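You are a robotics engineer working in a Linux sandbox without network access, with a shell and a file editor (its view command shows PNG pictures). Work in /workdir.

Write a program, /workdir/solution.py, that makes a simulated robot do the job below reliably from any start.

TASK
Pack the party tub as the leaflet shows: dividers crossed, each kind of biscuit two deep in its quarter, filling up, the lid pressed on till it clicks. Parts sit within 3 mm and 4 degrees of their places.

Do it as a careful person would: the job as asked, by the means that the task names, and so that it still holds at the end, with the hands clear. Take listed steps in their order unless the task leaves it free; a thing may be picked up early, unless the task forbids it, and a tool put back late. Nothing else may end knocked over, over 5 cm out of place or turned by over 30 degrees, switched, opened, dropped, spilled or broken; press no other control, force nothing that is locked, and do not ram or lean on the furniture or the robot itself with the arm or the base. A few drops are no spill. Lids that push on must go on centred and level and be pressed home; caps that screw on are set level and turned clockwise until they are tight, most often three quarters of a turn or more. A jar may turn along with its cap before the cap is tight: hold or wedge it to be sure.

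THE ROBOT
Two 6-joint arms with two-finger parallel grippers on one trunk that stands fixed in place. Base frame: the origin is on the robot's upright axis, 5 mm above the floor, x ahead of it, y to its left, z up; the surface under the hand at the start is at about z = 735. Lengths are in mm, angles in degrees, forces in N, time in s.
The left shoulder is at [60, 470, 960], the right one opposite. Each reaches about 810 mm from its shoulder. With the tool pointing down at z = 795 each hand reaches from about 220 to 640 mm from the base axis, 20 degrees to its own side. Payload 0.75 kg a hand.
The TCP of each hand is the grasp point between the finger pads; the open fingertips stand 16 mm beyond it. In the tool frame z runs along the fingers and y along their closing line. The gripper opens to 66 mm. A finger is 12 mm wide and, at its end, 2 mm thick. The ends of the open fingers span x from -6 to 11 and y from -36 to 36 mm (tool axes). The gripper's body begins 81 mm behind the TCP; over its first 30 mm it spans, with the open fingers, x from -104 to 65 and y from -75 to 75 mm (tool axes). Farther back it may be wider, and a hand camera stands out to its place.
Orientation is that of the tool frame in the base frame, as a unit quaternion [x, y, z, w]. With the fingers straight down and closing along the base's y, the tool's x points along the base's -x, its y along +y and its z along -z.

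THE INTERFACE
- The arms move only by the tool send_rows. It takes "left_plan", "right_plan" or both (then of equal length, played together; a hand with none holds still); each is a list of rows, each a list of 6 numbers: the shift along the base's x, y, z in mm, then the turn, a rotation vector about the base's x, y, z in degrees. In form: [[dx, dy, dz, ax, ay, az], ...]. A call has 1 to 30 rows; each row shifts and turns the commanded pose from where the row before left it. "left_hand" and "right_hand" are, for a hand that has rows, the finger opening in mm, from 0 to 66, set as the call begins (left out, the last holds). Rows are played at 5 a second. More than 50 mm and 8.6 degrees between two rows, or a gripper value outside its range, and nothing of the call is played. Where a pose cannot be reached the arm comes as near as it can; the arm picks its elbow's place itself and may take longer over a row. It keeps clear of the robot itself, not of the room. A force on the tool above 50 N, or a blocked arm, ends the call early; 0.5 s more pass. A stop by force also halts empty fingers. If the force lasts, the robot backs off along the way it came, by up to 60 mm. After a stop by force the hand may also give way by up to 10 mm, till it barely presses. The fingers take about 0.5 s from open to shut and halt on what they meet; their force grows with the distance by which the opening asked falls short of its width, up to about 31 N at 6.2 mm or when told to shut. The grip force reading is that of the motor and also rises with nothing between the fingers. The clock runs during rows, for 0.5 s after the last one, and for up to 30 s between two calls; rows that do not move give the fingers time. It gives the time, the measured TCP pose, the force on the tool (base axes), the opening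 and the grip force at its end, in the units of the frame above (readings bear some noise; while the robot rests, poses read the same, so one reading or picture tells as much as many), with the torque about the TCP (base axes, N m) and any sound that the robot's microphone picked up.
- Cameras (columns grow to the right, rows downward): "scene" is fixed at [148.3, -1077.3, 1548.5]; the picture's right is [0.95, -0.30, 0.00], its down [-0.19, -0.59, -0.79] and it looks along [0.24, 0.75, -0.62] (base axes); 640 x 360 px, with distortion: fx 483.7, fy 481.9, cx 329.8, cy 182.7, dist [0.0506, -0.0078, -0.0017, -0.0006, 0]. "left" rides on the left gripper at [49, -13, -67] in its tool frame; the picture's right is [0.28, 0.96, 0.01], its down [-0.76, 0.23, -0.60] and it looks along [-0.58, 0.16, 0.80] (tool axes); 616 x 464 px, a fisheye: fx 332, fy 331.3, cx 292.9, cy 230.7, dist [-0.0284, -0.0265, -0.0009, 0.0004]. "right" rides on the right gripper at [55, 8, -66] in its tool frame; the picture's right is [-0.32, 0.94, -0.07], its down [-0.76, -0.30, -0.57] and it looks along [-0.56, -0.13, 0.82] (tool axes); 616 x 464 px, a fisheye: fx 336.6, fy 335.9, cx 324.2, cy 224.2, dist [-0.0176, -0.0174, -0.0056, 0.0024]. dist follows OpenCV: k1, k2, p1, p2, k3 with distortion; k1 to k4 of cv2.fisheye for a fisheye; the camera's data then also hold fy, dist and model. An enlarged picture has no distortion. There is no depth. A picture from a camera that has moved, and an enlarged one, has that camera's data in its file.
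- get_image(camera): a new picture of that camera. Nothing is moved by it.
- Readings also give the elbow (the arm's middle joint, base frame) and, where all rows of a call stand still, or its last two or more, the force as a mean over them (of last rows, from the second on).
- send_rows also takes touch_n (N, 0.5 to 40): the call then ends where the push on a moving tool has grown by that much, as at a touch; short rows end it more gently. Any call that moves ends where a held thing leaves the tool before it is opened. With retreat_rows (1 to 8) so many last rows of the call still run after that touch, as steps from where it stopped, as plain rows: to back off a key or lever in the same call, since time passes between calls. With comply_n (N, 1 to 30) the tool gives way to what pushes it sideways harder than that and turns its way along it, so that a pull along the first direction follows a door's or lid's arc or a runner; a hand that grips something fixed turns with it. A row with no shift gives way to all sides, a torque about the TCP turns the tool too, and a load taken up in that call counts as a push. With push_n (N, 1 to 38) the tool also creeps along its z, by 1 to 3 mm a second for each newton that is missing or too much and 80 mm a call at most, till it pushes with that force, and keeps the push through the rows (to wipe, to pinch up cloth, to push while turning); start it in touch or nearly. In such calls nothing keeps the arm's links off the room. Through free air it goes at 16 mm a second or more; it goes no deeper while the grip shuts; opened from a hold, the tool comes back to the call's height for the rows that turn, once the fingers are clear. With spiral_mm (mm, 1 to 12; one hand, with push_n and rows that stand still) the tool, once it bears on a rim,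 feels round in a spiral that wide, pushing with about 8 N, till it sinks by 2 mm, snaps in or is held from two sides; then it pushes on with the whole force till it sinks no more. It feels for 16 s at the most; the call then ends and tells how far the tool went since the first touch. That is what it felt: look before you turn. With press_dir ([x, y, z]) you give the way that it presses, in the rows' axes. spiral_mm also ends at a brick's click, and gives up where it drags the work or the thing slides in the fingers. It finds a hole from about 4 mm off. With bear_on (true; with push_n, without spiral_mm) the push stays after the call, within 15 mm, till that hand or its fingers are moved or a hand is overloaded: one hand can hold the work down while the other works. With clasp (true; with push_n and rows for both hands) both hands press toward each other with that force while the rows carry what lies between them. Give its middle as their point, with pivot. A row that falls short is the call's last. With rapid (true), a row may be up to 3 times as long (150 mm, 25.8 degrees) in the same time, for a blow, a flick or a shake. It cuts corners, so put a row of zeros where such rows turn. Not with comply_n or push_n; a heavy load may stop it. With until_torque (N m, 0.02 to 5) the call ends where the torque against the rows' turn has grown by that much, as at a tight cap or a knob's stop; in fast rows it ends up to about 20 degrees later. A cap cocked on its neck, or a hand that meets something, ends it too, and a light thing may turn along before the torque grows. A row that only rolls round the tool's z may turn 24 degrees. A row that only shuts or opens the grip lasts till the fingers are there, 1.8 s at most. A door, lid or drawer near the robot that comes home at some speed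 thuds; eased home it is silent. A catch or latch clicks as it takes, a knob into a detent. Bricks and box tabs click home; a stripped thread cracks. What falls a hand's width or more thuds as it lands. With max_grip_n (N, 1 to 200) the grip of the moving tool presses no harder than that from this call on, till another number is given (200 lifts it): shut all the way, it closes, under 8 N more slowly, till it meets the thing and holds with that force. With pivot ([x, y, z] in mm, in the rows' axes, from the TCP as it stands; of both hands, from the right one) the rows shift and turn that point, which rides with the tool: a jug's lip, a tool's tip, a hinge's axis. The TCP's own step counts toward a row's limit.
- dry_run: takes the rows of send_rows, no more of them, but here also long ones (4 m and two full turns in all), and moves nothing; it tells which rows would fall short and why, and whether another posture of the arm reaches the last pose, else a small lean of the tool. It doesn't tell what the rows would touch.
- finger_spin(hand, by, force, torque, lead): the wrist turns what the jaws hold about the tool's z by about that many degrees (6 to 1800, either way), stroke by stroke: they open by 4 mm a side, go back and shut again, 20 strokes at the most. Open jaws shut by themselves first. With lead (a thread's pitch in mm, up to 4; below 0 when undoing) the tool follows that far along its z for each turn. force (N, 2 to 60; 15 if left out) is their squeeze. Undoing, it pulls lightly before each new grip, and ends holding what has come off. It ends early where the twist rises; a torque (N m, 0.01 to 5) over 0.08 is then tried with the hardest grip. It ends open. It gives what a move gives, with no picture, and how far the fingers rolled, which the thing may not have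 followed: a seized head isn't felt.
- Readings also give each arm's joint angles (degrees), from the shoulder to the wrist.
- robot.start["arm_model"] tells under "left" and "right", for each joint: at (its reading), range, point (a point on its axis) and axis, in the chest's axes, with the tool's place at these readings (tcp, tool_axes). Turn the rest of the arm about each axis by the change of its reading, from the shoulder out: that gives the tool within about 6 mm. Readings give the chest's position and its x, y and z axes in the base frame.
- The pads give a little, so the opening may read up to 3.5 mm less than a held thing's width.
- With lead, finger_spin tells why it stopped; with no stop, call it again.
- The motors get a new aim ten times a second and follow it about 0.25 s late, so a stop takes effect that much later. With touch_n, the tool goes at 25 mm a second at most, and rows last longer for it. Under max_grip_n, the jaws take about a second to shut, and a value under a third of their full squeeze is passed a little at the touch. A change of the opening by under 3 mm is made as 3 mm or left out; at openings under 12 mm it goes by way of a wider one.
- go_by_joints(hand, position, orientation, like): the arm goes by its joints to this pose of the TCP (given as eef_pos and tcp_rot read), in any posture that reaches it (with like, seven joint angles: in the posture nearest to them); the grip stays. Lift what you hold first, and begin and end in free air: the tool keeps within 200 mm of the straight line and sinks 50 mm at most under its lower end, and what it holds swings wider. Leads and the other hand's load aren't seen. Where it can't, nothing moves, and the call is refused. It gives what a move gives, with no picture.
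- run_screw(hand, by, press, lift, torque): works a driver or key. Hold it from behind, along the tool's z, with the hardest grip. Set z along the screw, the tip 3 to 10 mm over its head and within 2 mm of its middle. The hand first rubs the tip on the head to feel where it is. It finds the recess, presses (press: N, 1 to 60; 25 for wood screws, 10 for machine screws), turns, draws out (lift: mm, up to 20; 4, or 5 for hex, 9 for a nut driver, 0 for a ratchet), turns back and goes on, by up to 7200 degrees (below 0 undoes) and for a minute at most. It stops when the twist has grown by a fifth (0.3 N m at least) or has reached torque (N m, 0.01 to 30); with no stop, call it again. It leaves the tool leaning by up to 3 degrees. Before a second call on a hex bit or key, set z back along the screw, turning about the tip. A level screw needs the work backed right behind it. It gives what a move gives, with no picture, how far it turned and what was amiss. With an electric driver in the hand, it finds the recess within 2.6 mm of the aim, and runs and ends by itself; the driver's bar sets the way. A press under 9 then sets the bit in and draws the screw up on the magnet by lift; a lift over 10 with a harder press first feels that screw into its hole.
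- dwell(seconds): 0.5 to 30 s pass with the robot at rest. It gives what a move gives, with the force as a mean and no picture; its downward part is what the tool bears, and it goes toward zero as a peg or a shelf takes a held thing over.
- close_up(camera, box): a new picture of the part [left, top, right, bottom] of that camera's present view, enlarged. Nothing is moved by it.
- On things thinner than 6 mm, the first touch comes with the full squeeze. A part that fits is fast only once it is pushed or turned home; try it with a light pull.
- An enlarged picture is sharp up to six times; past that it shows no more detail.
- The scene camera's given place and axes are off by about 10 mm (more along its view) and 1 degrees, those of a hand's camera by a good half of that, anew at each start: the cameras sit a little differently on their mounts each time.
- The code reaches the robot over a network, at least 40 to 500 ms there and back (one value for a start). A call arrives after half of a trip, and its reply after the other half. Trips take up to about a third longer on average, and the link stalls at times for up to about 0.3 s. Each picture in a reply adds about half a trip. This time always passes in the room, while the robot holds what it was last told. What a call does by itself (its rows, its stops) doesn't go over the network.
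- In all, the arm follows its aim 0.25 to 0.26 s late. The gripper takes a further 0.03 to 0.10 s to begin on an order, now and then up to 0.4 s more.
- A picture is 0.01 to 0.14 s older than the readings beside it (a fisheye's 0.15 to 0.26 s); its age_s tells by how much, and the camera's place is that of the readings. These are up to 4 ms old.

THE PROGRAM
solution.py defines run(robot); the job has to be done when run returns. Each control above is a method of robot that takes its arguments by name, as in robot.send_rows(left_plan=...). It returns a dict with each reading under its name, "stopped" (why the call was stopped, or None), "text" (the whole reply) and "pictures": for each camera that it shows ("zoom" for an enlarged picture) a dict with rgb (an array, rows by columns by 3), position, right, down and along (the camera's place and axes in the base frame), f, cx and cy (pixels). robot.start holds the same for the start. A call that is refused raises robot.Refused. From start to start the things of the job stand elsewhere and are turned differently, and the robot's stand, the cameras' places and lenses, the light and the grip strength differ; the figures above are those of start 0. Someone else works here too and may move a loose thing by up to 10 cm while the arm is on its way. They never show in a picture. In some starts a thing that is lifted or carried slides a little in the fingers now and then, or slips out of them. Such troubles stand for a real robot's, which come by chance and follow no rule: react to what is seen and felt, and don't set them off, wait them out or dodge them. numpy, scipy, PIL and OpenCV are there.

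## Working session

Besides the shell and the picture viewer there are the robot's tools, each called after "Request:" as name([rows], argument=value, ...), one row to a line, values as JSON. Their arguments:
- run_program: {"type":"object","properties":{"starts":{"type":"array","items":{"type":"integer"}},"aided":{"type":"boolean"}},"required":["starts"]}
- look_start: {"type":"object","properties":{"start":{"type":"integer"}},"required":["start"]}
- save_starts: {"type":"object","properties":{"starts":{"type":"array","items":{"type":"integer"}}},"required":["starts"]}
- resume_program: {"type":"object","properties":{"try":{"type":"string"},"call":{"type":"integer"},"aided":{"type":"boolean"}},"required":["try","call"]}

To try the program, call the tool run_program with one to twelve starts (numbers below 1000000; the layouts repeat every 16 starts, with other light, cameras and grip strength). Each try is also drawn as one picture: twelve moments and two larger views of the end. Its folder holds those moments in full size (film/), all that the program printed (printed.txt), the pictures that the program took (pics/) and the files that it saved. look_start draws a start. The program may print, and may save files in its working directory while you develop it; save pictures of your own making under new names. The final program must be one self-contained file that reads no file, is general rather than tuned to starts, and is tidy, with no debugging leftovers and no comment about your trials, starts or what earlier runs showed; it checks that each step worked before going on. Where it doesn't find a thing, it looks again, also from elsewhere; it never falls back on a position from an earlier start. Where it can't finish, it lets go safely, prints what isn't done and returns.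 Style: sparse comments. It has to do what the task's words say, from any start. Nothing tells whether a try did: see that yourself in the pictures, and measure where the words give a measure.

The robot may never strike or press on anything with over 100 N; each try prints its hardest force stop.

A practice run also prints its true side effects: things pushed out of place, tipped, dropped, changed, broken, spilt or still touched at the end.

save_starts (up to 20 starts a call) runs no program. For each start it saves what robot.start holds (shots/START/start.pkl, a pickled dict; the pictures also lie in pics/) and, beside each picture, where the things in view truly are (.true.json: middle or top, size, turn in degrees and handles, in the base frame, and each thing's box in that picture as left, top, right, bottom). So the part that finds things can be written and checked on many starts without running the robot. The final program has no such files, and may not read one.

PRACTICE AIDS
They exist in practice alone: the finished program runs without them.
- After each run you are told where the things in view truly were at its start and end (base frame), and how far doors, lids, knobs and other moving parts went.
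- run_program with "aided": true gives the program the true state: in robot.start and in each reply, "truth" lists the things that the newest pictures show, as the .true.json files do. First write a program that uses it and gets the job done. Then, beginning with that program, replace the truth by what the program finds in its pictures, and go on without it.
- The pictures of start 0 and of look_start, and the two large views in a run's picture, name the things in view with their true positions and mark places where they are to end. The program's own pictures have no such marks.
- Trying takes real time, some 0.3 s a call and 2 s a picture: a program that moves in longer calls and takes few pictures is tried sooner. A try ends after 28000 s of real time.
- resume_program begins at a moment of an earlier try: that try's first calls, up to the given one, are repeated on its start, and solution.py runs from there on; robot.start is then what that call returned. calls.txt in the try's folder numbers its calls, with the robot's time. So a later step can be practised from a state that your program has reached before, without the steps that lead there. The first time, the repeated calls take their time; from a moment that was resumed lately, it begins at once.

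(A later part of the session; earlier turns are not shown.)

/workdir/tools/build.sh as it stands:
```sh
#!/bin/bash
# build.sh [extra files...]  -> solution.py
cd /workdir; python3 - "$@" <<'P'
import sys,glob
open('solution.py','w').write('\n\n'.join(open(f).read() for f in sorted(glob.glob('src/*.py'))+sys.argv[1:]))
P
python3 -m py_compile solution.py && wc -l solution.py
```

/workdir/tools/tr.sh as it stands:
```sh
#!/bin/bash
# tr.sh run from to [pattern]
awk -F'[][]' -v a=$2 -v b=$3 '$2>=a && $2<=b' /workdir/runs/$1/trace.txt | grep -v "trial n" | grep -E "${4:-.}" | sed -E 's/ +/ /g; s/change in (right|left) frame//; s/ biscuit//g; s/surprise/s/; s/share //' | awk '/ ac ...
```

```bash
cd /workdir && tools/build.sh dev/trace.py && cat dev/trace.py && cat tools/score.py
```

```text
2382 solution.py

# ======== development tracing (never part of the final file)
import pickle, os, time, traceback, zlib
MARK=[0]
np.set_printoptions(precision=1, suppress=True, linewidth=200, floatmode='fixed')
LOG=[]; TXT=open('trace.txt','w'); CALLS=[0]; TRUTH={}
def say(*a): print(f'[{CALLS[0]}]',*a,file=TXT,flush=True)
SNAPS={}; JOB=[]
def snapshot(j):
    w=dict(j.world.__dict__); w['cov']=w['cov'].copy()
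    th={n:('TUB' if t is TUB else 'LID' if t is LID else 'FALLEN_LID' if t is FALLEN_LID else dict(t.shape.keywords)) for n,t in j.eyes.things.items()}
    job={a:b for a,b in j.__dict__.items() if a not in('world','arms','left','right','eyes','last_used','spots')}
    return zlib.compress(pickle.dumps(dict(world=w,arms={k:{a:b for a,b in arm.__dict__.items() if a not in('robot','world','reply')} for k,arm in j.arms.items()},job=job,last=j.last_used.side,loose=j.eyes.loose,things=th)),1)
class Spy:
    def __init__(s,r):
        s._r=r; s.start=r.start; s.Refused=r.Refused; LOG.append(('start',{},r.start)); TRUTH['now']=TRUTH['start']=r.start.get('truth')
    def __getattr__(s,n):
        def f(**k):
            if CALLS[0]>1100: raise SystemError('too many calls')
            if JOB and (n!='send_rows' or LOG[-1][0]!='send_rows' or MARK[0]): SNAPS[CALLS[0]]=snapshot(JOB[0]); MARK[0]=0
            r=getattr(s._r,n)(**k); CALLS[0]+=1
            q=dict(r)
            if q.get('pictures'): q['pictures']={c:{a:(cv2.imencode('.png',b)[1] if a=='rgb' else b) for a,b in p.items()} for c,p in r['pictures'].items()}
            LOG.append((n,k,q))
            if r.get('truth'): TRUTH['now']=r['truth']
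            if r.get('stopped'): say('STOPPED',r['stopped'])
            for a in r:
                if 'sound' in a or 'hear' in a: say('SOUND',a,r[a])
            return r
        return f
VIEWS=[]
_v0=View.__init__
def _v(s,p,c):
    _v0(s,p,c); s.call=CALLS[0]; s.im=np.ascontiguousarray(np.clip(s.rgb[...,::-1]*200,0,255).astype(np.uint8)); VIEWS.append((s.call,c,s.im)); cv2.putText(s.im,f'{s.call}',(5,s.im.shape[0]-8),0,.8,(0,255,255),2)
View.__init__=_v
def _dots(im,uv,col,r=1):
    for u in np.reshape(uv,(-1,2)):
        if abs(u).max()<3000: cv2.circle(im,tuple(int(round(a*8)) for a in u),int(r*8),col,-1,cv2.LINE_AA,3)
_f0=World.fit
QUIET=[0]
def _show(view,name,f):
    say(f'   fit {view.camera[:5]} {name} n{f.count}/{f.seen.sum()} share {f.share:.2f} surprise {f.surprise:.1f}')
    if name!='trial': uv=view.project(apply(f.pose,f.points)); _dots(view.im,uv[f.seen],(0,0,255)); _dots(view.im,uv[f.matched],(255,0,255))
def _f(s,view,name,shape,start=None,reach=None):
    f=_f0(s,view,name,shape,start,reach)
    if not QUIET[0]: _show(view,name,f)
    return f
World.fit=_f
_a0=World.accept
def _a(s,view,name,f):
    if QUIET[0]==2: return _a0(s,view,name,f)
    h=view.camera.split()[0]; h=h if h in SHOULDERS else 'right'
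    b=s.pose(name,h); _a0(s,view,name,f); uv=view.project(apply(f.pose,f.points)); _dots(view.im,uv[f.seen],(0,0,255)); _dots(view.im,uv[f.matched],(0,255,0))
    say(f'      accept {name}: change in {h} frame',difference(s.pose(name,h),b),f'k {s.scale:.3f}')
World.accept=_a
_g0=Arm.go
def _g(s,*p,**k):
    n=CALLS[0]; _g0(s,*p,**k)
    if k.get('within'): say(f'   go {s.side} calls {CALLS[0]-n} err',difference(s.pose,p[-1]),'F',s.reply.get(s.side+'_mean force'))
Arm.go=_g
_p0=Arm.grip
def _p(s,*a,**k):
    _p0(s,*a,**k); say(f'   grip {a[0]:.1f}',*a[1:],'->',s.opening,s.reply[s.side+'_grip_force'])
Arm.grip=_p
def _wrap(cls,n,show=False):
    f=getattr(cls,n)
    def g(s,*a,**k):
        MARK[0]=1
        if not show: say('==',n,*[getattr(x,'side',x) for x in a if isinstance(x,(str,int,Arm))])
        r=f(s,*a,**k)
        if show: say('  ',n,'->',r)
        return r
    setattr(cls,n,g)
for _n in dir(Job):
    if _n.split('_')[0] in('survey','read','locate','find','take','fit','pass','pack','set','press','recover','hover','pick','check','nudge','draw','turn','stand','inspect','free','look','round','deliver','fetch','sort','drag','put','note','close'): _wrap(Job,_n)
for _n in('read_leaflet','identify_divider','notice_biscuits'): _wrap(Eyes,_n,True)
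def _wf(n):
    f=globals()[n]
    def g(*a,**k):
        r=f(*a,**k); say('  ',n,'->',str(r).replace('np.float64','').replace('np.int64','').replace('np.float32','')); return r
    globals()[n]=g
_wf('slot_scores'); _wf('drawn_order')
def tell():
    T=TRUTH['now']
    tub=[t for t in T or [] if t['name']=='party tub']
    if not tub: return ''
    tub=tub[0]; k=tub['size'][0]/160; yaw=wrap(tub['yaw'],90); out=[]
    for t in T:
        p=(np.array(t['centre'])-tub['centre'])@rot_z(yaw); z=t['foot_top_z'][0]-tub['foot_top_z'][0]
        if abs(p[:2]).max()<90 and t['name'].endswith(' biscuit'): out.append(f"{t['name'][:2]} z{z:.0f} {p[:2]-np.sign(p[:2])*39.4*k} t{t['tilt']}")
    return '; '.join(out)
_l0=Job.look_into_tub
def _l(s,*a,**k):
    r=_l0(s,*a,**k); say('   TUB est','; '.join(f"{st[-1][:2]} {s.world.pose(st[-1],'tub')[:2,3]-q*s.world.scale}{'' if st[-1] in r else '?'}" for st,q in zip(s.stacks,QUARTERS) if st),'| true',tell()); return r
Job.look_into_tub=_l
PLACED=[]
_k0=Job.stack
def _k(s,name,quarter):
    arm=s.holder()
    if arm:
        w=s.world; e=apply(w.pose(name,'tub'),BISCUIT_MIDDLE*w.scale)-BISCUIT_MIDDLE*w.scale-apply(inverse(w.pose('tub')),s.biscuit_seat(quarter))
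        say('   PLACE',name[:2],arm.side[0],'L',len(s.stacks[quarter]),e,f'tilt {tilt_of(w.pose(name)):.0f} pitch {180-tilt_of(arm.pose):.0f} room {s.room(arm.pose,arm.opening+4.5):.1f} toolx',w.pose(arm.side,'tub')[:2,0])
    _k0(s,name,quarter)
Job.stack=_k
_c0=Job.note_hold
def _c(s,arm,name,*a,**k):
    say('   close_on',name,'tips in thing',apply(inverse(s.world.pose(name)),arm.tips),f'pitch {180-tilt_of(arm.pose):.0f} depth {41.3*s.world.scale-arm.opening:.1f} F',arm.reply[arm.side+'_grip_force']); _c0(s,arm,name,*a,**k)
Job.note_hold=_c
_e0=Job.lid_is_square
def _e(s):
    ok=_e0(s); T={t['name']:t for t in TRUTH['now'] or []}; r=difference(s.world.pose("lid"), s.lid_seat(s.flip))
    say('   LID est',ok,r,'| true',*([np.subtract(T['tub lid']['centre'],T['party tub']['centre'])-[0,0,32.1*s.world.scale],wrap(T['tub lid']['yaw']-T['party tub']['yaw'],90),T['tub lid']['tilt']] if 'tub lid' in T and 'party tub' in T else [])); return ok
Job.lid_is_square=_e
_s0=Eyes.fit_strays
def _s(s,shots,kind,point):
    P=_s0(s,shots,kind,point); T=TRUTH['now'] or []; tub=[t for t in T if t['name']=='party tub']; B=inverse(s.world.pose('tub')); k=s.world.scale
    tr=(lambda c:(np.array(c)-[*tub[0]['centre'][:2],tub[0]['foot_top_z'][0]])@rot_z(wrap(tub[0]['yaw'],90))) if tub else lambda c:apply(B,c)
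    say('   STRAY',kind[:4],'at',apply(B,point),*[f'{apply(p,BISCUIT_MIDDLE*k)} t{tilt_of(p):.0f}' for p in P],'| true',*[f"{tr(t['centre'])} t{t['tilt']}" for t in T if t['name'].startswith(kind[:4])])
    for p in P:
        for v,C in shots:
            for Q,c in((ring(20.65,0,24),(255,0,0)),(np.r_[ring(20.65,12,24),ring(9,12,10)],(255,255,0))): _dots(v.im,v.project(apply(C@p,Q*k)),c)
    return P
Eyes.fit_strays=_s
_h0=Eyes.track_held
def _h(s,view,arm):
    QUIET[0]=1; r=_h0(s,view,arm); QUIET[0]=0; say('   held',arm.held,r,'slide',s.world[arm.side+' grip']); return r
Eyes.track_held=_h
_t0=Eyes.track_tub
def _t(s,*a):
    QUIET[0]=1; r=_t0(s,*a); QUIET[0]=0; return r
Eyes.track_tub=_t
_b0=Eyes.believe
def _b(s,view,name,f,*a):
    if QUIET[0]: _show(view,name,f)
    return _b0(s,view,name,f,*a)
Eyes.believe=_b
_j0=Job.__init__
def _j(s,r): _j0(s,r); JOB[:]=[s]
Job.__init__=_j
_print=print
def print(*a,**k):
    if 'file' not in k: say('!!',*a); a=(f'[{CALLS[0]}]',)+tuple(str(x).replace('; the commanded pose is now the measured one','').replace('pack quarter ','q')[:130] for x in a)
    _print(*a,**k)
_run=run
def run(robot):
    try: _run(Spy(robot))
    except Exception: traceback.print_exc(); say(traceback.format_exc())
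    pickle.dump(dict(SNAPS,spots=JOB[0].spots if JOB else []),open('snaps.pkl','wb'))
    pickle.dump(LOG,open('log.pkl','wb'))
    pickle.dump([(n,c,cv2.imencode('.jpg',im,[1,92])[1]) for n,c,im in VIEWS],open('views.pkl','wb'))
# score.py run... : end state from the newest truth in each aided log, and what was placed when
import sys,pickle,numpy as np
def rz(a): a=np.radians(a); return np.array([[np.cos(a),-np.sin(a)],[np.sin(a),np.cos(a)]])
def state(T):
    tub=[t for t in T if t['name']=='party tub']
    if not tub: return ''
    tub=tub[0]; k=tub['size'][0]/160; yaw=(tub['yaw']+45)%90-45; out=[]
    for t in T:
        p=(np.array(t['centre'][:2])-tub['centre'][:2])@rz(yaw); z=t['foot_top_z'][0]-tub['foot_top_z'][0]
        if abs(p).max()>90 or t is tub: continue
        if t['name'].endswith(' biscuit'): e=p-np.sign(p)*39.4*k; out.append(f"{t['name'][:2]}{'FB'[int(p[0]>0)]}{'RL'[int(p[1]>0)]} z{z:.0f} ({e[0]:.1f},{e[1]:.1f}){'!' if np.hypot(*e)>2.7 else ''}"+(f" tilt{t['tilt']}" if t['tilt']>1 else ''))
        elif 'divider' in t['name'] or 'lid' in t['name']: out.append(f"{t['name'][4:7]} z{z:.0f} ({p[0]:.1f},{p[1]:.1f}) y{(t['yaw']-yaw+45)%90-45:.0f} t{t['tilt']}")
    return '; '.join(out)
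if __name__=='__main__':
    for run in sys.argv[1:]:
        L=pickle.load(open(f'/workdir/runs/{run}/log.pkl','rb'))
        T=[r['truth'] for _,_,r in L if r.get('truth') and r.get('pictures') and any(t['name']=='party tub' for t in r['truth'])]
        print(run,state(T[-1]))
```

Request:
run_program(starts=[73,74,75,76,77,78,79,80,81,82], aided=true)

```text
start 73: the program ran to its end; ended at 813 s after 485 calls; force stops 0; side effects: none; picture: runs/037_start73/film.png
truly, at the start (base frame, mm): party tub middle [402.0, -206.0, 764.0], turned -97.0 degrees; tub divider middle [371.0, -567.0, 766.0], turned 152.0 degrees; tub divider middle [324.0, -623.0, 766.0], turned 147.0 degrees; pandan biscuit middle [329.0, 52.0, 751.0], turned 169.0 degrees; pandan biscuit middle [407.0, 26.0, 751.0], turned -172.0 degrees; chocolate biscuit middle [412.0, 161.0, 751.0], turned -118.0 degrees; chocolate biscuit middle [391.0, 99.0, 751.0], turned -76.0 degrees; strawberry biscuit middle [315.0, -16.0, 751.0], turned -77.0 degrees; strawberry biscuit middle [390.0, -29.0, 751.0], turned -101.0 degrees; butter biscuit middle [351.0, 172.0, 751.0], turned -87.0 degrees; butter biscuit middle [338.0, 115.0, 751.0], turned 59.0 degrees; tub lid middle [405.0, -463.0, 765.0], turned -25.0 degrees; biscuit tray middle [364.0, 70.0, 746.0], turned -97.0 degrees; lower bearing block middle [542.0, 215.0, 750.0], turned -114.0 degrees; middle bearing block middle [577.0, 158.0, 761.0], turned -87.0 degrees
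truly, at the end (base frame, mm): party tub middle [401.0, -207.0, 764.0], turned -97.0 degrees; tub divider middle [401.0, -206.0, 762.0], turned -97.0 degrees; tub divider middle [401.0, -207.0, 762.0], turned 173.0 degrees; pandan biscuit middle [444.0, -172.0, 751.0], turned -176.0 degrees; pandan biscuit middle [445.0, -172.0, 763.0], turned 82.0 degrees; chocolate biscuit middle [436.0, -250.0, 763.0], turned 157.0 degrees; chocolate biscuit middle [436.0, -250.0, 751.0], turned 128.0 degrees; strawberry biscuit middle [358.0, -241.0, 751.0], turned -48.0 degrees; strawberry biscuit middle [356.0, -240.0, 763.0], turned -71.0 degrees; butter biscuit middle [368.0, -163.0, 763.0], turned -82.0 degrees; butter biscuit middle [369.0, -164.0, 751.0], turned 30.0 degrees; tub lid middle [401.0, -207.0, 797.0], turned -7.0 degrees; lid board middle [404.0, -506.0, 751.0], turned -118.0 degrees; handwheel roller middle [514.0, 632.0, 776.0], turned -40.0 degrees; lower bearing block middle [519.0, 293.0, 750.0], turned -41.0 degrees; roller rest middle [532.0, 674.0, 760.0], turned -40.0 degrees

start 74: the program ran to its end; ended at 815 s after 481 calls; force stops 0; side effects: none; picture: runs/037_start74/film.png
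truly, at the start (base frame, mm): party tub middle [405.0, -177.0, 767.0], turned -68.0 degrees; tub divider middle [460.0, -527.0, 768.0], turned -173.0 degrees; tub divider middle [467.0, -584.0, 768.0], turned 165.0 degrees; chocolate biscuit middle [280.0, 111.0, 753.0], turned -124.0 degrees; chocolate biscuit middle [374.0, -3.0, 753.0], turned -167.0 degrees; pandan biscuit middle [266.0, 195.0, 753.0], turned -110.0 degrees; pandan biscuit middle [311.0, -30.0, 753.0], turned -75.0 degrees; strawberry biscuit middle [354.0, 109.0, 753.0], turned 92.0 degrees; strawberry biscuit middle [300.0, 41.0, 753.0], turned 76.0 degrees; butter biscuit middle [346.0, 188.0, 753.0], turned -106.0 degrees; butter biscuit middle [365.0, 51.0, 753.0], turned -74.0 degrees; tub lid middle [426.0, -407.0, 767.0], turned -80.0 degrees; biscuit tray middle [318.0, 83.0, 748.0], turned -82.0 degrees; lower bearing block middle [433.0, 232.0, 751.0], turned -122.0 degrees; middle bearing block middle [518.0, 249.0, 763.0], turned -80.0 degrees; lower bearing block middle [434.0, 358.0, 751.0], turned -56.0 degrees
truly, at the end (base frame, mm): party tub middle [405.0, -178.0, 767.0], turned -68.0 degrees; tub divider middle [405.0, -178.0, 764.0], turned -68.0 degrees; tub divider middle [405.0, -178.0, 764.0], turned -158.0 degrees; chocolate biscuit middle [428.0, -124.0, 765.0], turned -170.0 degrees; chocolate biscuit middle [427.0, -125.0, 753.0], turned -168.0 degrees; pandan biscuit middle [459.0, -200.0, 765.0], turned -151.0 degrees; pandan biscuit middle [457.0, -201.0, 753.0], turned -120.0 degrees; strawberry biscuit middle [382.0, -231.0, 765.0], turned 56.0 degrees; butter biscuit middle [352.0, -154.0, 765.0], turned 152.0 degrees; butter biscuit middle [352.0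, -155.0, 753.0], turned 120.0 degrees; tub lid middle [405.0, -178.0, 801.0], turned -68.0 degrees; lid board middle [451.0, -455.0, 753.0], turned -83.0 degrees; lower bearing block middle [434.0, 358.0, 751.0], turned -56.0 degrees; upper bearing block middle [530.0, 378.0, 762.0], turned -117.0 degrees; middle bearing block middle [507.0, 315.0, 763.0], turned -39.0 degrees; bridge bar middle [567.0, 553.0, 748.0], turned -84.0 degrees

start 75: the program ran to its end; ended at 861 s after 451 calls; force stops 0; side effects: none; picture: runs/037_start75/film.png
truly, at the start (base frame, mm): party tub middle [352.0, -269.0, 760.0], turned 170.0 degrees; tub divider middle [315.0, -572.0, 762.0], turned 176.0 degrees; tub divider middle [303.0, -637.0, 762.0], turned 175.0 degrees; chocolate biscuit middle [322.0, 148.0, 747.0], turned -97.0 degrees; chocolate biscuit middle [409.0, 38.0, 747.0], turned -176.0 degrees; pandan biscuit middle [422.0, 129.0, 747.0], turned -43.0 degrees; pandan biscuit middle [374.0, -83.0, 747.0], turned 98.0 degrees; strawberry biscuit middle [295.0, -66.0, 747.0], turned -103.0 degrees; strawberry biscuit middle [344.0, 62.0, 747.0], turned 175.0 degrees; butter biscuit middle [327.0, -14.0, 747.0], turned 141.0 degrees; butter biscuit middle [383.0, -9.0, 747.0], turned 35.0 degrees; tub lid middle [326.0, -450.0, 761.0], turned 84.0 degrees; biscuit tray middle [355.0, 31.0, 742.0], turned -102.0 degrees; lid board middle [314.0, -516.0, 747.0], turned -95.0 degrees; lower bearing block middle [537.0, 198.0, 746.0], turned -79.0 degrees; middle bearing block middle [599.0, 92.0, 757.0], turned -109.0 degrees
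truly, at the end (base frame, mm): party tub middle [350.0, -269.0, 760.0], turned 169.0 degrees; tub divider middle [350.0, -269.0, 758.0], turned -101.0 degrees; tub divider middle [350.0, -269.0, 758.0], turned 169.0 degrees; chocolate biscuit middle [394.0, -239.0, 759.0], turned -89.0 degrees; chocolate biscuit middle [394.0, -238.0, 747.0], turned -146.0 degrees; pandan biscuit middle [379.0, -315.0, 759.0], turned -127.0 degrees; strawberry biscuit middle [305.0, -299.0, 759.0], turned -21.0 degrees; butter biscuit middle [319.0, -225.0, 747.0], turned 171.0 degrees; butter biscuit middle [319.0, -224.0, 759.0], turned 66.0 degrees; tub lid middle [350.0, -269.0, 792.0], turned 169.0 degrees; lid board middle [314.0, -516.0, 747.0], turned -96.0 degrees; lower bearing block middle [543.0, 252.0, 746.0], turned -72.0 degrees; lower bearing block middle [537.0, 198.0, 746.0], turned -79.0 degrees
[196] pack the biscuits: the chocolate biscuit 4 has moved

start 76: the program ran to its end; ended at 871 s after 486 calls; force stops 0; side effects: none; picture: runs/037_start76/film.png
truly, at the start (base frame, mm): party tub middle [360.0, -156.0, 758.0], turned -89.0 degrees; tub divider middle [311.0, -524.0, 760.0], turned 169.0 degrees; tub divider middle [300.0, -581.0, 760.0], turned 169.0 degrees; chocolate biscuit middle [341.0, 194.0, 744.0], turned 145.0 degrees; chocolate biscuit middle [344.0, 134.0, 744.0], turned 177.0 degrees; pandan biscuit middle [404.0, 207.0, 744.0], turned -132.0 degrees; pandan biscuit middle [422.0, 56.0, 744.0], turned 56.0 degrees; strawberry biscuit middle [338.0, 76.0, 744.0], turned -72.0 degrees; strawberry biscuit middle [330.0, 9.0, 744.0], turned -158.0 degrees; butter biscuit middle [412.0, 120.0, 744.0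], turned 60.0 degrees; butter biscuit middle [418.0, -15.0, 744.0], turned -55.0 degrees; tub lid middle [336.0, -399.0, 759.0], turned 87.0 degrees; biscuit tray middle [376.0, 100.0, 738.0], turned -93.0 degrees; lower bearing block middle [473.0, 314.0, 743.0], turned -60.0 degrees; lower bearing block middle [504.0, 266.0, 743.0], turned -71.0 degrees; middle bearing block middle [568.0, 205.0, 754.0], turned -100.0 degrees
truly, at the end (base frame, mm): party tub middle [358.0, -158.0, 758.0], turned -90.0 degrees; tub divider middle [359.0, -157.0, 756.0], turned -90.0 degrees; tub divider middle [359.0, -157.0, 756.0], turned -180.0 degrees; chocolate biscuit middle [398.0, -116.0, 757.0], turned 176.0 degrees; chocolate biscuit middle [398.0, -116.0, 744.0], turned -153.0 degrees; pandan biscuit middle [399.0, -196.0, 757.0], turned -177.0 degrees; pandan biscuit middle [400.0, -199.0, 744.0], turned 21.0 degrees; strawberry biscuit middle [317.0, -199.0, 757.0], turned -42.0 degrees; strawberry biscuit middle [317.0, -199.0, 744.0], turned -98.0 degrees; butter biscuit middle [317.0, -116.0, 757.0], turned 90.0 degrees; butter biscuit middle [316.0, -117.0, 744.0], turned 79.0 degrees; tub lid middle [358.0, -158.0, 793.0], turned 90.0 degrees; lid board middle [325.0, -452.0, 744.0], turned -101.0 degrees; lower bearing block middle [473.0, 314.0, 743.0], turned -60.0 degrees; lower bearing block middle [504.0, 266.0, 743.0], turned -71.0 degrees; upper bearing block middle [629.0, 364.0, 753.0], turned -54.0 degrees

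start 77: the program ran to its end; ended at 1023 s after 597 calls; force stops 0; side effects: none; picture: runs/037_start77/film.png
truly, at the start (base frame, mm): party tub middle [443.0, -149.0, 758.0], turned -88.0 degrees; tub divider middle [541.0, -462.0, 760.0], turned 157.0 degrees; tub divider middle [513.0, -490.0, 760.0], turned 156.0 degrees; pandan biscuit middle [468.0, 17.0, 746.0], turned -148.0 degrees; pandan biscuit middle [543.0, 207.0, 746.0], turned -123.0 degrees; chocolate biscuit middle [555.0, 148.0, 746.0], turned -120.0 degrees; chocolate biscuit middle [550.0, 80.0, 746.0], turned 59.0 degrees; strawberry biscuit middle [523.0, 21.0, 746.0], turned 37.0 degrees; strawberry biscuit middle [464.0, 213.0, 746.0], turned -19.0 degrees; butter biscuit middle [473.0, 140.0, 746.0], turned 39.0 degrees; butter biscuit middle [455.0, 89.0, 746.0], turned 64.0 degrees; tub lid middle [531.0, -323.0, 759.0], turned 4.0 degrees; biscuit tray middle [509.0, 111.0, 741.0], turned -96.0 degrees; lid board middle [567.0, -402.0, 746.0], turned -113.0 degrees; lower bearing block middle [585.0, 321.0, 745.0], turned -87.0 degrees
truly, at the end (base frame, mm): party tub middle [443.0, -152.0, 758.0], turned -87.0 degrees; tub divider middle [443.0, -152.0, 756.0], turned -87.0 degrees; tub divider middle [443.0, -152.0, 756.0], turned -177.0 degrees; pandan biscuit middle [478.0, -114.0, 746.0], turned 168.0 degrees; pandan biscuit middle [479.0, -113.0, 757.0], turned 178.0 degrees; chocolate biscuit middle [482.0, -187.0, 757.0], turned 167.0 degrees; chocolate biscuit middle [481.0, -185.0, 746.0], turned 95.0 degrees; strawberry biscuit middle [408.0, -190.0, 746.0], turned -22.0 degrees; strawberry biscuit middle [406.0, -191.0, 757.0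], turned -91.0 degrees; butter biscuit middle [405.0, -117.0, 757.0], turned 24.0 degrees; butter biscuit middle [405.0, -119.0, 746.0], turned 5.0 degrees; tub lid middle [443.0, -152.0, 788.0], turned 3.0 degrees; lid board middle [567.0, -402.0, 746.0], turned -113.0 degrees; lower bearing block middle [574.0, 398.0, 745.0], turned -80.0 degrees; lower bearing block middle [585.0, 321.0, 745.0], turned -87.0 degrees; middle bearing block middle [660.0, 393.0, 757.0], turned -118.0 degrees
[227] pack the biscuits: the chocolate biscuit 10 has moved

start 78: the program ran to its end; ended at 768 s after 459 calls; force stops 0; side effects: none; picture: runs/037_start78/film.png
truly, at the start (base frame, mm): party tub middle [329.0, -77.0, 754.0], turned -90.0 degrees; tub divider middle [349.0, -409.0, 756.0], turned -174.0 degrees; tub divider middle [355.0, -462.0, 756.0], turned -156.0 degrees; chocolate biscuit middle [364.0, 186.0, 741.0], turned -153.0 degrees; chocolate biscuit middle [385.0, 128.0, 741.0], turned 51.0 degrees; pandan biscuit middle [370.0, 242.0, 741.0], turned 24.0 degrees; pandan biscuit middle [315.0, 108.0, 741.0], turned 38.0 degrees; strawberry biscuit middle [289.0, 312.0, 741.0], turned 10.0 degrees; strawberry biscuit middle [301.0, 175.0, 741.0], turned 46.0 degrees; butter biscuit middle [288.0, 235.0, 741.0], turned 57.0 degrees; butter biscuit middle [357.0, 305.0, 741.0], turned -122.0 degrees; tub lid middle [411.0, -289.0, 755.0], turned -74.0 degrees; biscuit tray middle [325.0, 214.0, 737.0], turned -82.0 degrees; lower bearing block middle [447.0, 326.0, 741.0], turned -91.0 degrees; middle bearing block middle [523.0, 330.0, 754.0], turned -83.0 degrees; lid board middle [342.0, -341.0, 741.0], turned -84.0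 degrees
truly, at the end (base frame, mm): party tub middle [328.0, -77.0, 754.0], turned -90.0 degrees; tub divider middle [328.0, -77.0, 752.0], turned -90.0 degrees; tub divider middle [328.0, -77.0, 752.0], turned -180.0 degrees; chocolate biscuit middle [364.0, -40.0, 741.0], turned -3.0 degrees; chocolate biscuit middle [365.0, -39.0, 753.0], turned 170.0 degrees; pandan biscuit middle [365.0, -115.0, 753.0], turned -20.0 degrees; pandan biscuit middle [365.0, -115.0, 741.0], turned 67.0 degrees; strawberry biscuit middle [290.0, -114.0, 753.0], turned -34.0 degrees; strawberry biscuit middle [290.0, -115.0, 741.0], turned 61.0 degrees; butter biscuit middle [290.0, -41.0, 741.0], turned 12.0 degrees; butter biscuit middle [291.0, -41.0, 753.0], turned 105.0 degrees; tub lid middle [328.0, -77.0, 786.0], turned 0.0 degrees; lid board middle [342.0, -342.0, 741.0], turned -84.0 degrees; lower bearing block middle [459.0, 443.0, 741.0], turned -27.0 degrees; middle bearing block middle [507.0, 401.0, 754.0], turned -78.0 degrees; lower bearing block middle [447.0, 326.0, 741.0], turned -91.0 degrees

start 79: the program ran to its end; ended at 1245 s after 748 calls; force stops 0; side effects: none; picture: runs/037_start79/film.png
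truly, at the start (base frame, mm): party tub middle [439.0, -220.0, 759.0], turned -98.0 degrees; tub divider middle [407.0, -584.0, 761.0], turned 176.0 degrees; tub divider middle [396.0, -625.0, 761.0], turned 172.0 degrees; chocolate biscuit middle [345.0, 28.0, 745.0], turned -92.0 degrees; chocolate biscuit middle [308.0, 98.0, 745.0], turned -51.0 degrees; pandan biscuit middle [388.0, 65.0, 745.0], turned -82.0 degrees; pandan biscuit middle [360.0, 135.0, 745.0], turned -164.0 degrees; strawberry biscuit middle [415.0, 2.0, 745.0], turned -84.0 degrees; strawberry biscuit middle [290.0, 162.0, 745.0], turned 84.0 degrees; butter biscuit middle [359.0, -46.0, 745.0], turned -37.0 degrees; butter biscuit middle [366.0, 205.0, 745.0], turned 0.0 degrees; tub lid middle [417.0, -448.0, 760.0], turned 107.0 degrees; biscuit tray middle [353.0, 81.0, 739.0], turned -73.0 degrees; middle bearing block middle [529.0, 190.0, 754.0], turned -27.0 degrees; lower bearing block middle [476.0, 230.0, 743.0], turned -56.0 degrees; lower bearing block middle [409.0, 321.0, 743.0], turned -94.0 degrees
truly, at the end (base frame, mm): party tub middle [438.0, -222.0, 759.0], turned -98.0 degrees; tub divider middle [438.0, -222.0, 756.0], turned -98.0 degrees; tub divider middle [438.0, -221.0, 756.0], turned 172.0 degrees; chocolate biscuit middle [484.0, -187.0, 745.0], turned -167.0 degrees; chocolate biscuit middle [484.0, -187.0, 757.0], turned -127.0 degrees; pandan biscuit middle [471.0, -268.0, 745.0], turned -127.0 degrees; pandan biscuit middle [473.0, -270.0, 757.0], turned 83.0 degrees; strawberry biscuit middle [391.0, -258.0, 745.0], turned 97.0 degrees; strawberry biscuit middle [392.0, -257.0, 757.0], turned 19.0 degrees; butter biscuit middle [403.0, -175.0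, 745.0], turned -52.0 degrees; butter biscuit middle [403.0, -176.0, 757.0], turned -38.0 degrees; tub lid middle [438.0, -222.0, 793.0], turned 172.0 degrees; lid board middle [412.0, -511.0, 745.0], turned -94.0 degrees; lower bearing block middle [409.0, 321.0, 743.0], turned -94.0 degrees; middle bearing block middle [483.0, 303.0, 754.0], turned -136.0 degrees; lower bearing block middle [476.0, 230.0, 743.0], turned -56.0 degrees
[410] pack the biscuits: the fingers missed the pandan biscuit 3
[445] pack the biscuits: the fingers missed the pandan biscuit 9
[488] pack the biscuits: the fingers missed the pandan biscuit 10
[528] pack the biscuits: the fingers missed the pandan biscuit 11
[567] pack the biscuits: the fingers missed the pandan biscuit 12
[607] pack the biscuits: the fingers missed the pandan biscuit 13
[645] pack the biscuits: the fingers missed the pandan biscuit 14

start 80: the program ran to its end; ended at 910 s after 485 calls; force stops 0; side effects: none; picture: runs/037_start80/film.png
truly, at the start (base frame, mm): party tub middle [383.0, -60.0, 757.0], turned -98.0 degrees; tub divider middle [326.0, -404.0, 759.0], turned -174.0 degrees; tub divider middle [347.0, -438.0, 759.0], turned -175.0 degrees; pandan biscuit middle [371.0, 67.0, 744.0], turned 18.0 degrees; pandan biscuit middle [302.0, 269.0, 744.0], turned -10.0 degrees; chocolate biscuit middle [391.0, 127.0, 744.0], turned 37.0 degrees; chocolate biscuit middle [326.0, 204.0, 744.0], turned -118.0 degrees; strawberry biscuit middle [306.0, 137.0, 744.0], turned 66.0 degrees; strawberry biscuit middle [378.0, 229.0, 744.0], turned 40.0 degrees; butter biscuit middle [385.0, 293.0, 744.0], turned 77.0 degrees; butter biscuit middle [313.0, 83.0, 744.0], turned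 -99.0 degrees; tub lid middle [305.0, -270.0, 758.0], turned -165.0 degrees; biscuit tray middle [346.0, 184.0, 739.0], turned -87.0 degrees; lower bearing block middle [356.0, 378.0, 743.0], turned -107.0 degrees; middle bearing block middle [486.0, 348.0, 754.0], turned -96.0 degrees; lid board middle [319.0, -337.0, 744.0], turned -84.0 degrees
truly, at the end (base frame, mm): party tub middle [383.0, -64.0, 757.0], turned -98.0 degrees; tub divider middle [383.0, -64.0, 755.0], turned -98.0 degrees; tub divider middle [382.0, -65.0, 755.0], turned 172.0 degrees; pandan biscuit middle [424.0, -31.0, 744.0], turned 17.0 degrees; pandan biscuit middle [425.0, -30.0, 756.0], turned 51.0 degrees; chocolate biscuit middle [415.0, -106.0, 744.0], turned 86.0 degrees; chocolate biscuit middle [413.0, -105.0, 756.0], turned -70.0 degrees; strawberry biscuit middle [341.0, -95.0, 744.0], turned 36.0 degrees; strawberry biscuit middle [340.0, -97.0, 756.0], turned 87.0 degrees; butter biscuit middle [352.0, -22.0, 756.0], turned -57.0 degrees; butter biscuit middle [350.0, -23.0, 744.0], turned 126.0 degrees; tub lid middle [383.0, -64.0, 788.0], turned -98.0 degrees; lower bearing block middle [356.0, 378.0, 743.0], turned -107.0 degrees; lid board middle [319.0, -336.0, 744.0], turned -84.0 degrees; middle bearing block middle [484.0, 471.0, 754.0], turned -62.0 degrees; lower bearing block middle [441.0, 391.0, 743.0], turned -52.0 degrees

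start 81: the program ran to its end; ended at 686 s after 394 calls; force stops 0; side effects: none; picture: runs/037_start81/film.png
truly, at the start (base frame, mm): party tub middle [401.0, -345.0, 760.0], turned -95.0 degrees; tub divider middle [297.0, -692.0, 761.0], turned 157.0 degrees; tub divider middle [296.0, -741.0, 761.0], turned 157.0 degrees; pandan biscuit middle [369.0, 54.0, 745.0], turned -62.0 degrees; pandan biscuit middle [418.0, -16.0, 745.0], turned 78.0 degrees; chocolate biscuit middle [352.0, -188.0, 745.0], turned -126.0 degrees; chocolate biscuit middle [436.0, -118.0, 745.0], turned 88.0 degrees; strawberry biscuit middle [368.0, -119.0, 745.0], turned 99.0 degrees; strawberry biscuit middle [437.0, 56.0, 745.0], turned 148.0 degrees; butter biscuit middle [348.0, -25.0, 745.0], turned -80.0 degrees; butter biscuit middle [437.0, -181.0, 745.0], turned 164.0 degrees; tub lid middle [319.0, -558.0, 760.0], turned 2.0 degrees; biscuit tray middle [394.0, -69.0, 740.0], turned -90.0 degrees; lower bearing block middle [542.0, 63.0, 745.0], turned -49.0 degrees; lower bearing block middle [561.0, 150.0, 745.0], turned -45.0 degrees; lid board middle [326.0, -624.0, 746.0], turned -113.0 degrees
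truly, at the end (base frame, mm): party tub middle [400.0, -343.0, 760.0], turned -96.0 degrees; tub divider middle [400.0, -343.0, 757.0], turned -96.0 degrees; tub divider middle [401.0, -343.0, 757.0], turned 174.0 degrees; pandan biscuit middle [446.0, -308.0, 758.0], turned -152.0 degrees; pandan biscuit middle [445.0, -307.0, 746.0], turned 48.0 degrees; chocolate biscuit middle [437.0, -387.0, 746.0], turned 174.0 degrees; chocolate biscuit middle [436.0, -387.0, 758.0], turned 13.0 degrees; strawberry biscuit middle [355.0, -379.0, 746.0], turned 25.0 degrees; strawberry biscuit middle [356.0, -378.0, 758.0], turned 80.0 degrees; butter biscuit middle [364.0, -298.0, 758.0], turned -95.0 degrees; butter biscuit middle [365.0, -298.0, 746.0], turned 134.0 degrees; tub lid middle [400.0, -343.0, 794.0], turned -6.0 degrees; lid board middle [326.0, -624.0, 746.0], turned -113.0 degrees; handwheel roller middle [694.0, 496.0, 772.0], turned -107.0 degrees

start 82: the program ran to its end; ended at 792 s after 472 calls; force stops 0; side effects: none; picture: runs/037_start82/film.png
truly, at the start (base frame, mm): party tub middle [314.0, -282.0, 756.0], turned -96.0 degrees; tub divider middle [251.0, -602.0, 758.0], turned 170.0 degrees; tub divider middle [228.0, -672.0, 758.0], turned 171.0 degrees; pandan biscuit middle [259.0, 87.0, 743.0], turned -112.0 degrees; pandan biscuit middle [286.0, 142.0, 743.0], turned -69.0 degrees; chocolate biscuit middle [300.0, 1.0, 743.0], turned -131.0 degrees; chocolate biscuit middle [261.0, -45.0, 743.0], turned -129.0 degrees; strawberry biscuit middle [242.0, 31.0, 743.0], turned 127.0 degrees; strawberry biscuit middle [313.0, 56.0, 743.0], turned -144.0 degrees; butter biscuit middle [353.0, 145.0,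 743.0], turned 74.0 degrees; butter biscuit middle [199.0, -48.0, 743.0], turned 100.0 degrees; tub lid middle [252.0, -474.0, 757.0], turned -107.0 degrees; lower bearing block middle [417.0, 98.0, 742.0], turned -45.0 degrees; biscuit tray middle [271.0, 53.0, 738.0], turned -112.0 degrees; middle bearing block middle [501.0, 119.0, 755.0], turned -96.0 degrees; lid board middle [247.0, -549.0, 743.0], turned -99.0 degrees
truly, at the end (base frame, mm): party tub middle [314.0, -283.0, 756.0], turned -95.0 degrees; tub divider middle [314.0, -283.0, 754.0], turned -95.0 degrees; tub divider middle [314.0, -282.0, 754.0], turned 175.0 degrees; pandan biscuit middle [357.0, -248.0, 743.0], turned 156.0 degrees; pandan biscuit middle [356.0, -248.0, 755.0], turned 131.0 degrees; chocolate biscuit middle [350.0, -326.0, 755.0], turned 79.0 degrees; chocolate biscuit middle [348.0, -326.0, 743.0], turned 171.0 degrees; strawberry biscuit middle [273.0, -319.0, 743.0], turned -68.0 degrees; strawberry biscuit middle [272.0, -318.0, 755.0], turned -97.0 degrees; butter biscuit middle [278.0, -240.0, 755.0], turned -4.0 degrees; butter biscuit middle [279.0, -239.0, 743.0], turned -105.0 degrees; tub lid middle [314.0, -283.0, 789.0], turned -95.0 degrees; lid board middle [247.0, -549.0, 743.0], turned -99.0 degrees; handwheel roller middle [504.0, 661.0, 771.0], turned -44.0 degrees; lower bearing block middle [434.0, 239.0, 742.0], turned -59.0 degrees; middle bearing block middle [509.0, 216.0, 755.0], turned -79.0 degrees
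```

```bash
cd /workdir && python3 tools/score.py 037_start{73,74,75,76,77,78,79,80,81,82} | sed -E 's/ z[0-9]+//g' | cut -c1-260; tools/tr.sh 037_start79 380 450
```

```text
037_start73 div (0.9,1.1) y0 t0; div (1.0,0.1) y0 t180; paBL (-0.7,0.8); paBL (0.3,0.9); chBR (0.8,0.7); chBR (0.8,0.7); stFR (0.6,0.2); stFR (-1.5,0.9); buFL (1.0,0.5); buFL (2.2,-0.4); lid (0.0,0.0) y0 t0
037_start74 div (0.0,0.0) y0 t0; div (0.0,0.0) y0 t180; chBL (0.7,0.6); chBL (-0.6,0.0); paBR (0.9,0.3); paBR (-1.7,-0.9); stFR (-0.7,-0.6); stFR (-1.6,-0.2); buFL (0.7,1.2); buFL (0.4,0.3); lid (-0.4,-0.9) y0 t0
037_start75 div (0.0,0.0) y0 t0; div (0.0,0.0) y0 t180; chBL (-0.9,-0.6); chBL (-1.1,0.4); paBR (-1.2,-1.2); paBR (-0.6,0.9); stFR (-0.2,1.4); stFR (-0.0,0.4); buFL (-0.4,-1.1); buFL (-0.6,-0.2); lid (0.0,0.0) y0 t0
037_start76 div (1.0,0.0) y0 t0; div (1.0,1.0) y0 t180; chBL (-1.4,0.6); chBL (-1.4,0.6); paBR (-0.4,3.4)!; paBR (0.6,0.4); stFR (0.4,0.4); stFR (0.4,0.4); buFL (0.4,0.6); buFL (-0.6,-0.4); lid (0.0,0.0) y1 t0
037_start77 div (-0.1,-1.0) y0 t0; div (0.0,0.0) y0 t180; paBL (0.5,-0.3); paBL (1.5,0.6); chBR (-0.3,-0.5); chBR (-0.3,0.5); stFR (-1.5,-0.6); stFR (-2.5,-0.6); buFL (0.3,0.5); buFL (-0.8,-1.4); lid (-0.1,-1.0) y0 t0
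037_start78 div (0.0,0.0) y0 t0; div (0.0,0.0) y0 t180; chBL (-2.2,-1.2); chBL (-1.2,-0.2); paBR (-0.2,0.2); paBR (-1.2,0.2); stFR (0.2,1.2); stFR (0.2,0.2); buFL (0.2,-2.2); buFL (1.2,-2.2); lid (0.0,0.0) y0 t0
037_start79 div (-1.0,-0.1) y0 t0; div (-1.1,0.9) y0 t179; chBL (-0.7,-0.3); chBL (-1.7,-0.4); paBR (-3.3,0.3)!; paBR (-1.2,-0.4); stFR (-1.2,-1.0); stFR (-0.3,0.2); buFL (-0.8,0.2); buFL (-0.7,-0.8); lid (-1.0,-0.1) y0 t0
037_start80 div (0.0,0.0) y0 t0; div (-0.9,-1.1) y0 t180; paBL (-1.7,0.7); paBL (-0.8,1.8); chBR (-0.1,0.5); chBR (-2.3,1.3); stFR (0.4,1.1); stFR (-0.3,-1.0); buFL (1.1,-0.4); buFL (0.3,-1.5); lid (-0.9,-1.1) y0 t0
037_start81 div (0.0,0.0) y0 t0; div (1.0,0.1) y0 t180; paBL (1.0,-1.5); paBL (-0.1,-0.6); chBR (0.3,1.2); chBR (-0.7,1.1); stFR (0.1,0.6); stFR (1.0,1.7); buFL (0.6,-0.1); buFL (1.6,-0.0); lid (0.0,0.0) y0 t0
037_start82 div (0.0,0.0) y0 t0; div (0.0,0.0) y0 t180; paBL (0.4,-0.8); paBL (-0.5,-1.9); chBR (0.3,-1.3); chBR (-1.8,-0.5); stFR (1.7,-0.0); stFR (0.6,0.9); buFL (-0.2,0.3); buFL (0.8,0.4); lid (0.1,-1.0) y0 t0

[380] go right calls 2 err [-0.7 0.2 -0.3 -0.0 0.0 0.2] F [-11.34, -17.81, 3.58]
[381] fit right pandan 3 n38/42 0.90 s 0.6 =>  [ 0.3 0.1 -0.7 -0.0 0.1 0.0] k 1.048
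[383] go right calls 2 err [ 0.1 1.0 0.9 0.1 -0.0 -0.0] F [3.26, 5.73, -0.72]
[385] go right calls 2 err [-0.1 -0.4 -0.3 -0.2 0.0 0.0] F [8.45, 13.61, -6.65]
[386] grip 52.7 200 -> 51.8 0.1
[387] grip 49.8 200 -> 49.0 0.0
[388] grip 47.0 200 -> 49.0 0.2
[389] grip 47.0 200 -> 49.0 0.1
[390] grip 47.0 200 -> 49.0 0.1
[391] grip 47.0 200 -> 49.0 0.1
[392] grip 47.0 200 -> 49.0 0.0
[393] grip 47.0 200 -> 49.0 0.1
[394] grip 47.0 200 -> 49.0 0.0
[395] grip 47.0 200 -> 49.0 0.0
[396] grip 47.0 200 -> 49.0 0.0
[397] grip 47.0 200 -> 49.0 0.0
[398] grip 47.0 200 -> 49.0 0.0
[399] grip 47.0 200 -> 49.0 0.0
[400] grip 47.0 200 -> 49.0 0.0
[401] grip 47.0 200 -> 49.0 0.0
[402] grip 47.0 200 -> 49.0 0.0
[403] grip 47.0 200 -> 49.0 0.0
[404] grip 47.0 200 -> 49.0 0.0
[405] grip 47.0 200 -> 49.0 0.0
[406] grip 47.0 200 -> 49.0 0.0
[407] grip 47.0 200 -> 49.0 0.0
[408] grip 47.0 200 -> 49.0 0.1
[409] grip 47.0 200 -> 49.0 0.1
[409] close_on pandan 3 tips in thing [0.5 0.6 8.9] pitch 0 depth -5.7 F 0.1
[409] == note_hold right pandan 3
[410] grip 53.0 -> 52.9 0.1
[410] == note_loss pandan 3
[410] !! pack thes: the fingers missed the pandan 3
[410] == recover
[411] == pack_biscuits
[411] == find_stray pandan
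[413] fit right tub n29/38 0.76 s 1.6 =>  [-1.2 -1.4 0.4 0.0 0.1 0.2] k 1.048 =>  [ 0.2 0.1 -0.7 0.3 -0.0 0.1] k 1.048
[413] notice_biscuits -> ['pandan 9']
[413] == fetch_biscuit 2
[415] fit right pandan 9 n42/42 1.00 s 0.8 =>  [ 1.0 -0.7 0.5 0.4 0.8 -0.1] k 1.048
[415] notice_biscuits -> ['pandan 9']
[415] == take_biscuit pandan 9 right
[416] go right calls 1 err [ 0.2 -0.6 -0.2 -0.2 0.2 -0.1] F [-11.0, -17.38, 3.58]
[417] fit right pandan 9 n38/42 0.90 s 0.7 =>  [ 0.4 0.2 -0.8 -0.2 -0.0 0.4] k 1.048
[419] go right calls 2 err [ 0.1 0.8 1.3 0.2 0.1 -0.1] F [3.62, 7.57, -0.79]
[420] go right calls 1 err [ 0.4 -0.4 -0.1 -0.0 -0.1 0.1] F [1.13, 1.18, 5.05]
[421] grip 57.4 200 -> 58.0 0.0
[422] grip 56.0 200 -> 54.7 0.0
[423] grip 52.7 200 -> 51.8 0.1
[424] grip 49.8 200 -> 49.0 0.0
[425] grip 47.0 200 -> 49.0 0.0
[426] grip 47.0 200 -> 49.0 0.1
[427] grip 47.0 200 -> 49.0 0.0
[428] grip 47.0 200 -> 49.0 0.1
[429] grip 47.0 200 -> 49.0 0.1
[430] grip 47.0 200 -> 49.0 0.0
[431] grip 47.0 200 -> 49.0 0.1
[432] grip 47.0 200 -> 49.0 0.1
[433] grip 47.0 200 -> 49.0 0.0
[434] grip 47.0 200 -> 49.0 0.1
[435] grip 47.0 200 -> 49.0 0.0
[436] grip 47.0 200 -> 49.0 0.1
[437] grip 47.0 200 -> 49.0 0.0
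[438] grip 47.0 200 -> 49.0 0.1
[439] grip 47.0 200 -> 49.0 0.1
[440] grip 47.0 200 -> 49.0 0.1
[441] grip 47.0 200 -> 49.0 0.2
[442] grip 47.0 200 -> 49.0 0.0
[443] grip 47.0 200 -> 49.0 0.0
[444] grip 47.0 200 -> 49.0 0.0
[444] close_on pandan 9 tips in thing [-1.2 -2.1 3.5] pitch 1 depth -5.7 F 0.0
[444] == note_hold right pandan 9
[445] grip 53.0 -> 52.9 0.0
[445] == note_loss pandan 9
[445] !! pack thes: the fingers missed the pandan 9
[445] == recover
[446] == pack_biscuits
[446] == find_stray pandan
[448] fit right tub n29/38 0.76 s 0.8 =>  [-0.1 -0.7 0.3 0.1 0.0 0.1] k 1.047
[448] == inspect pandan
```

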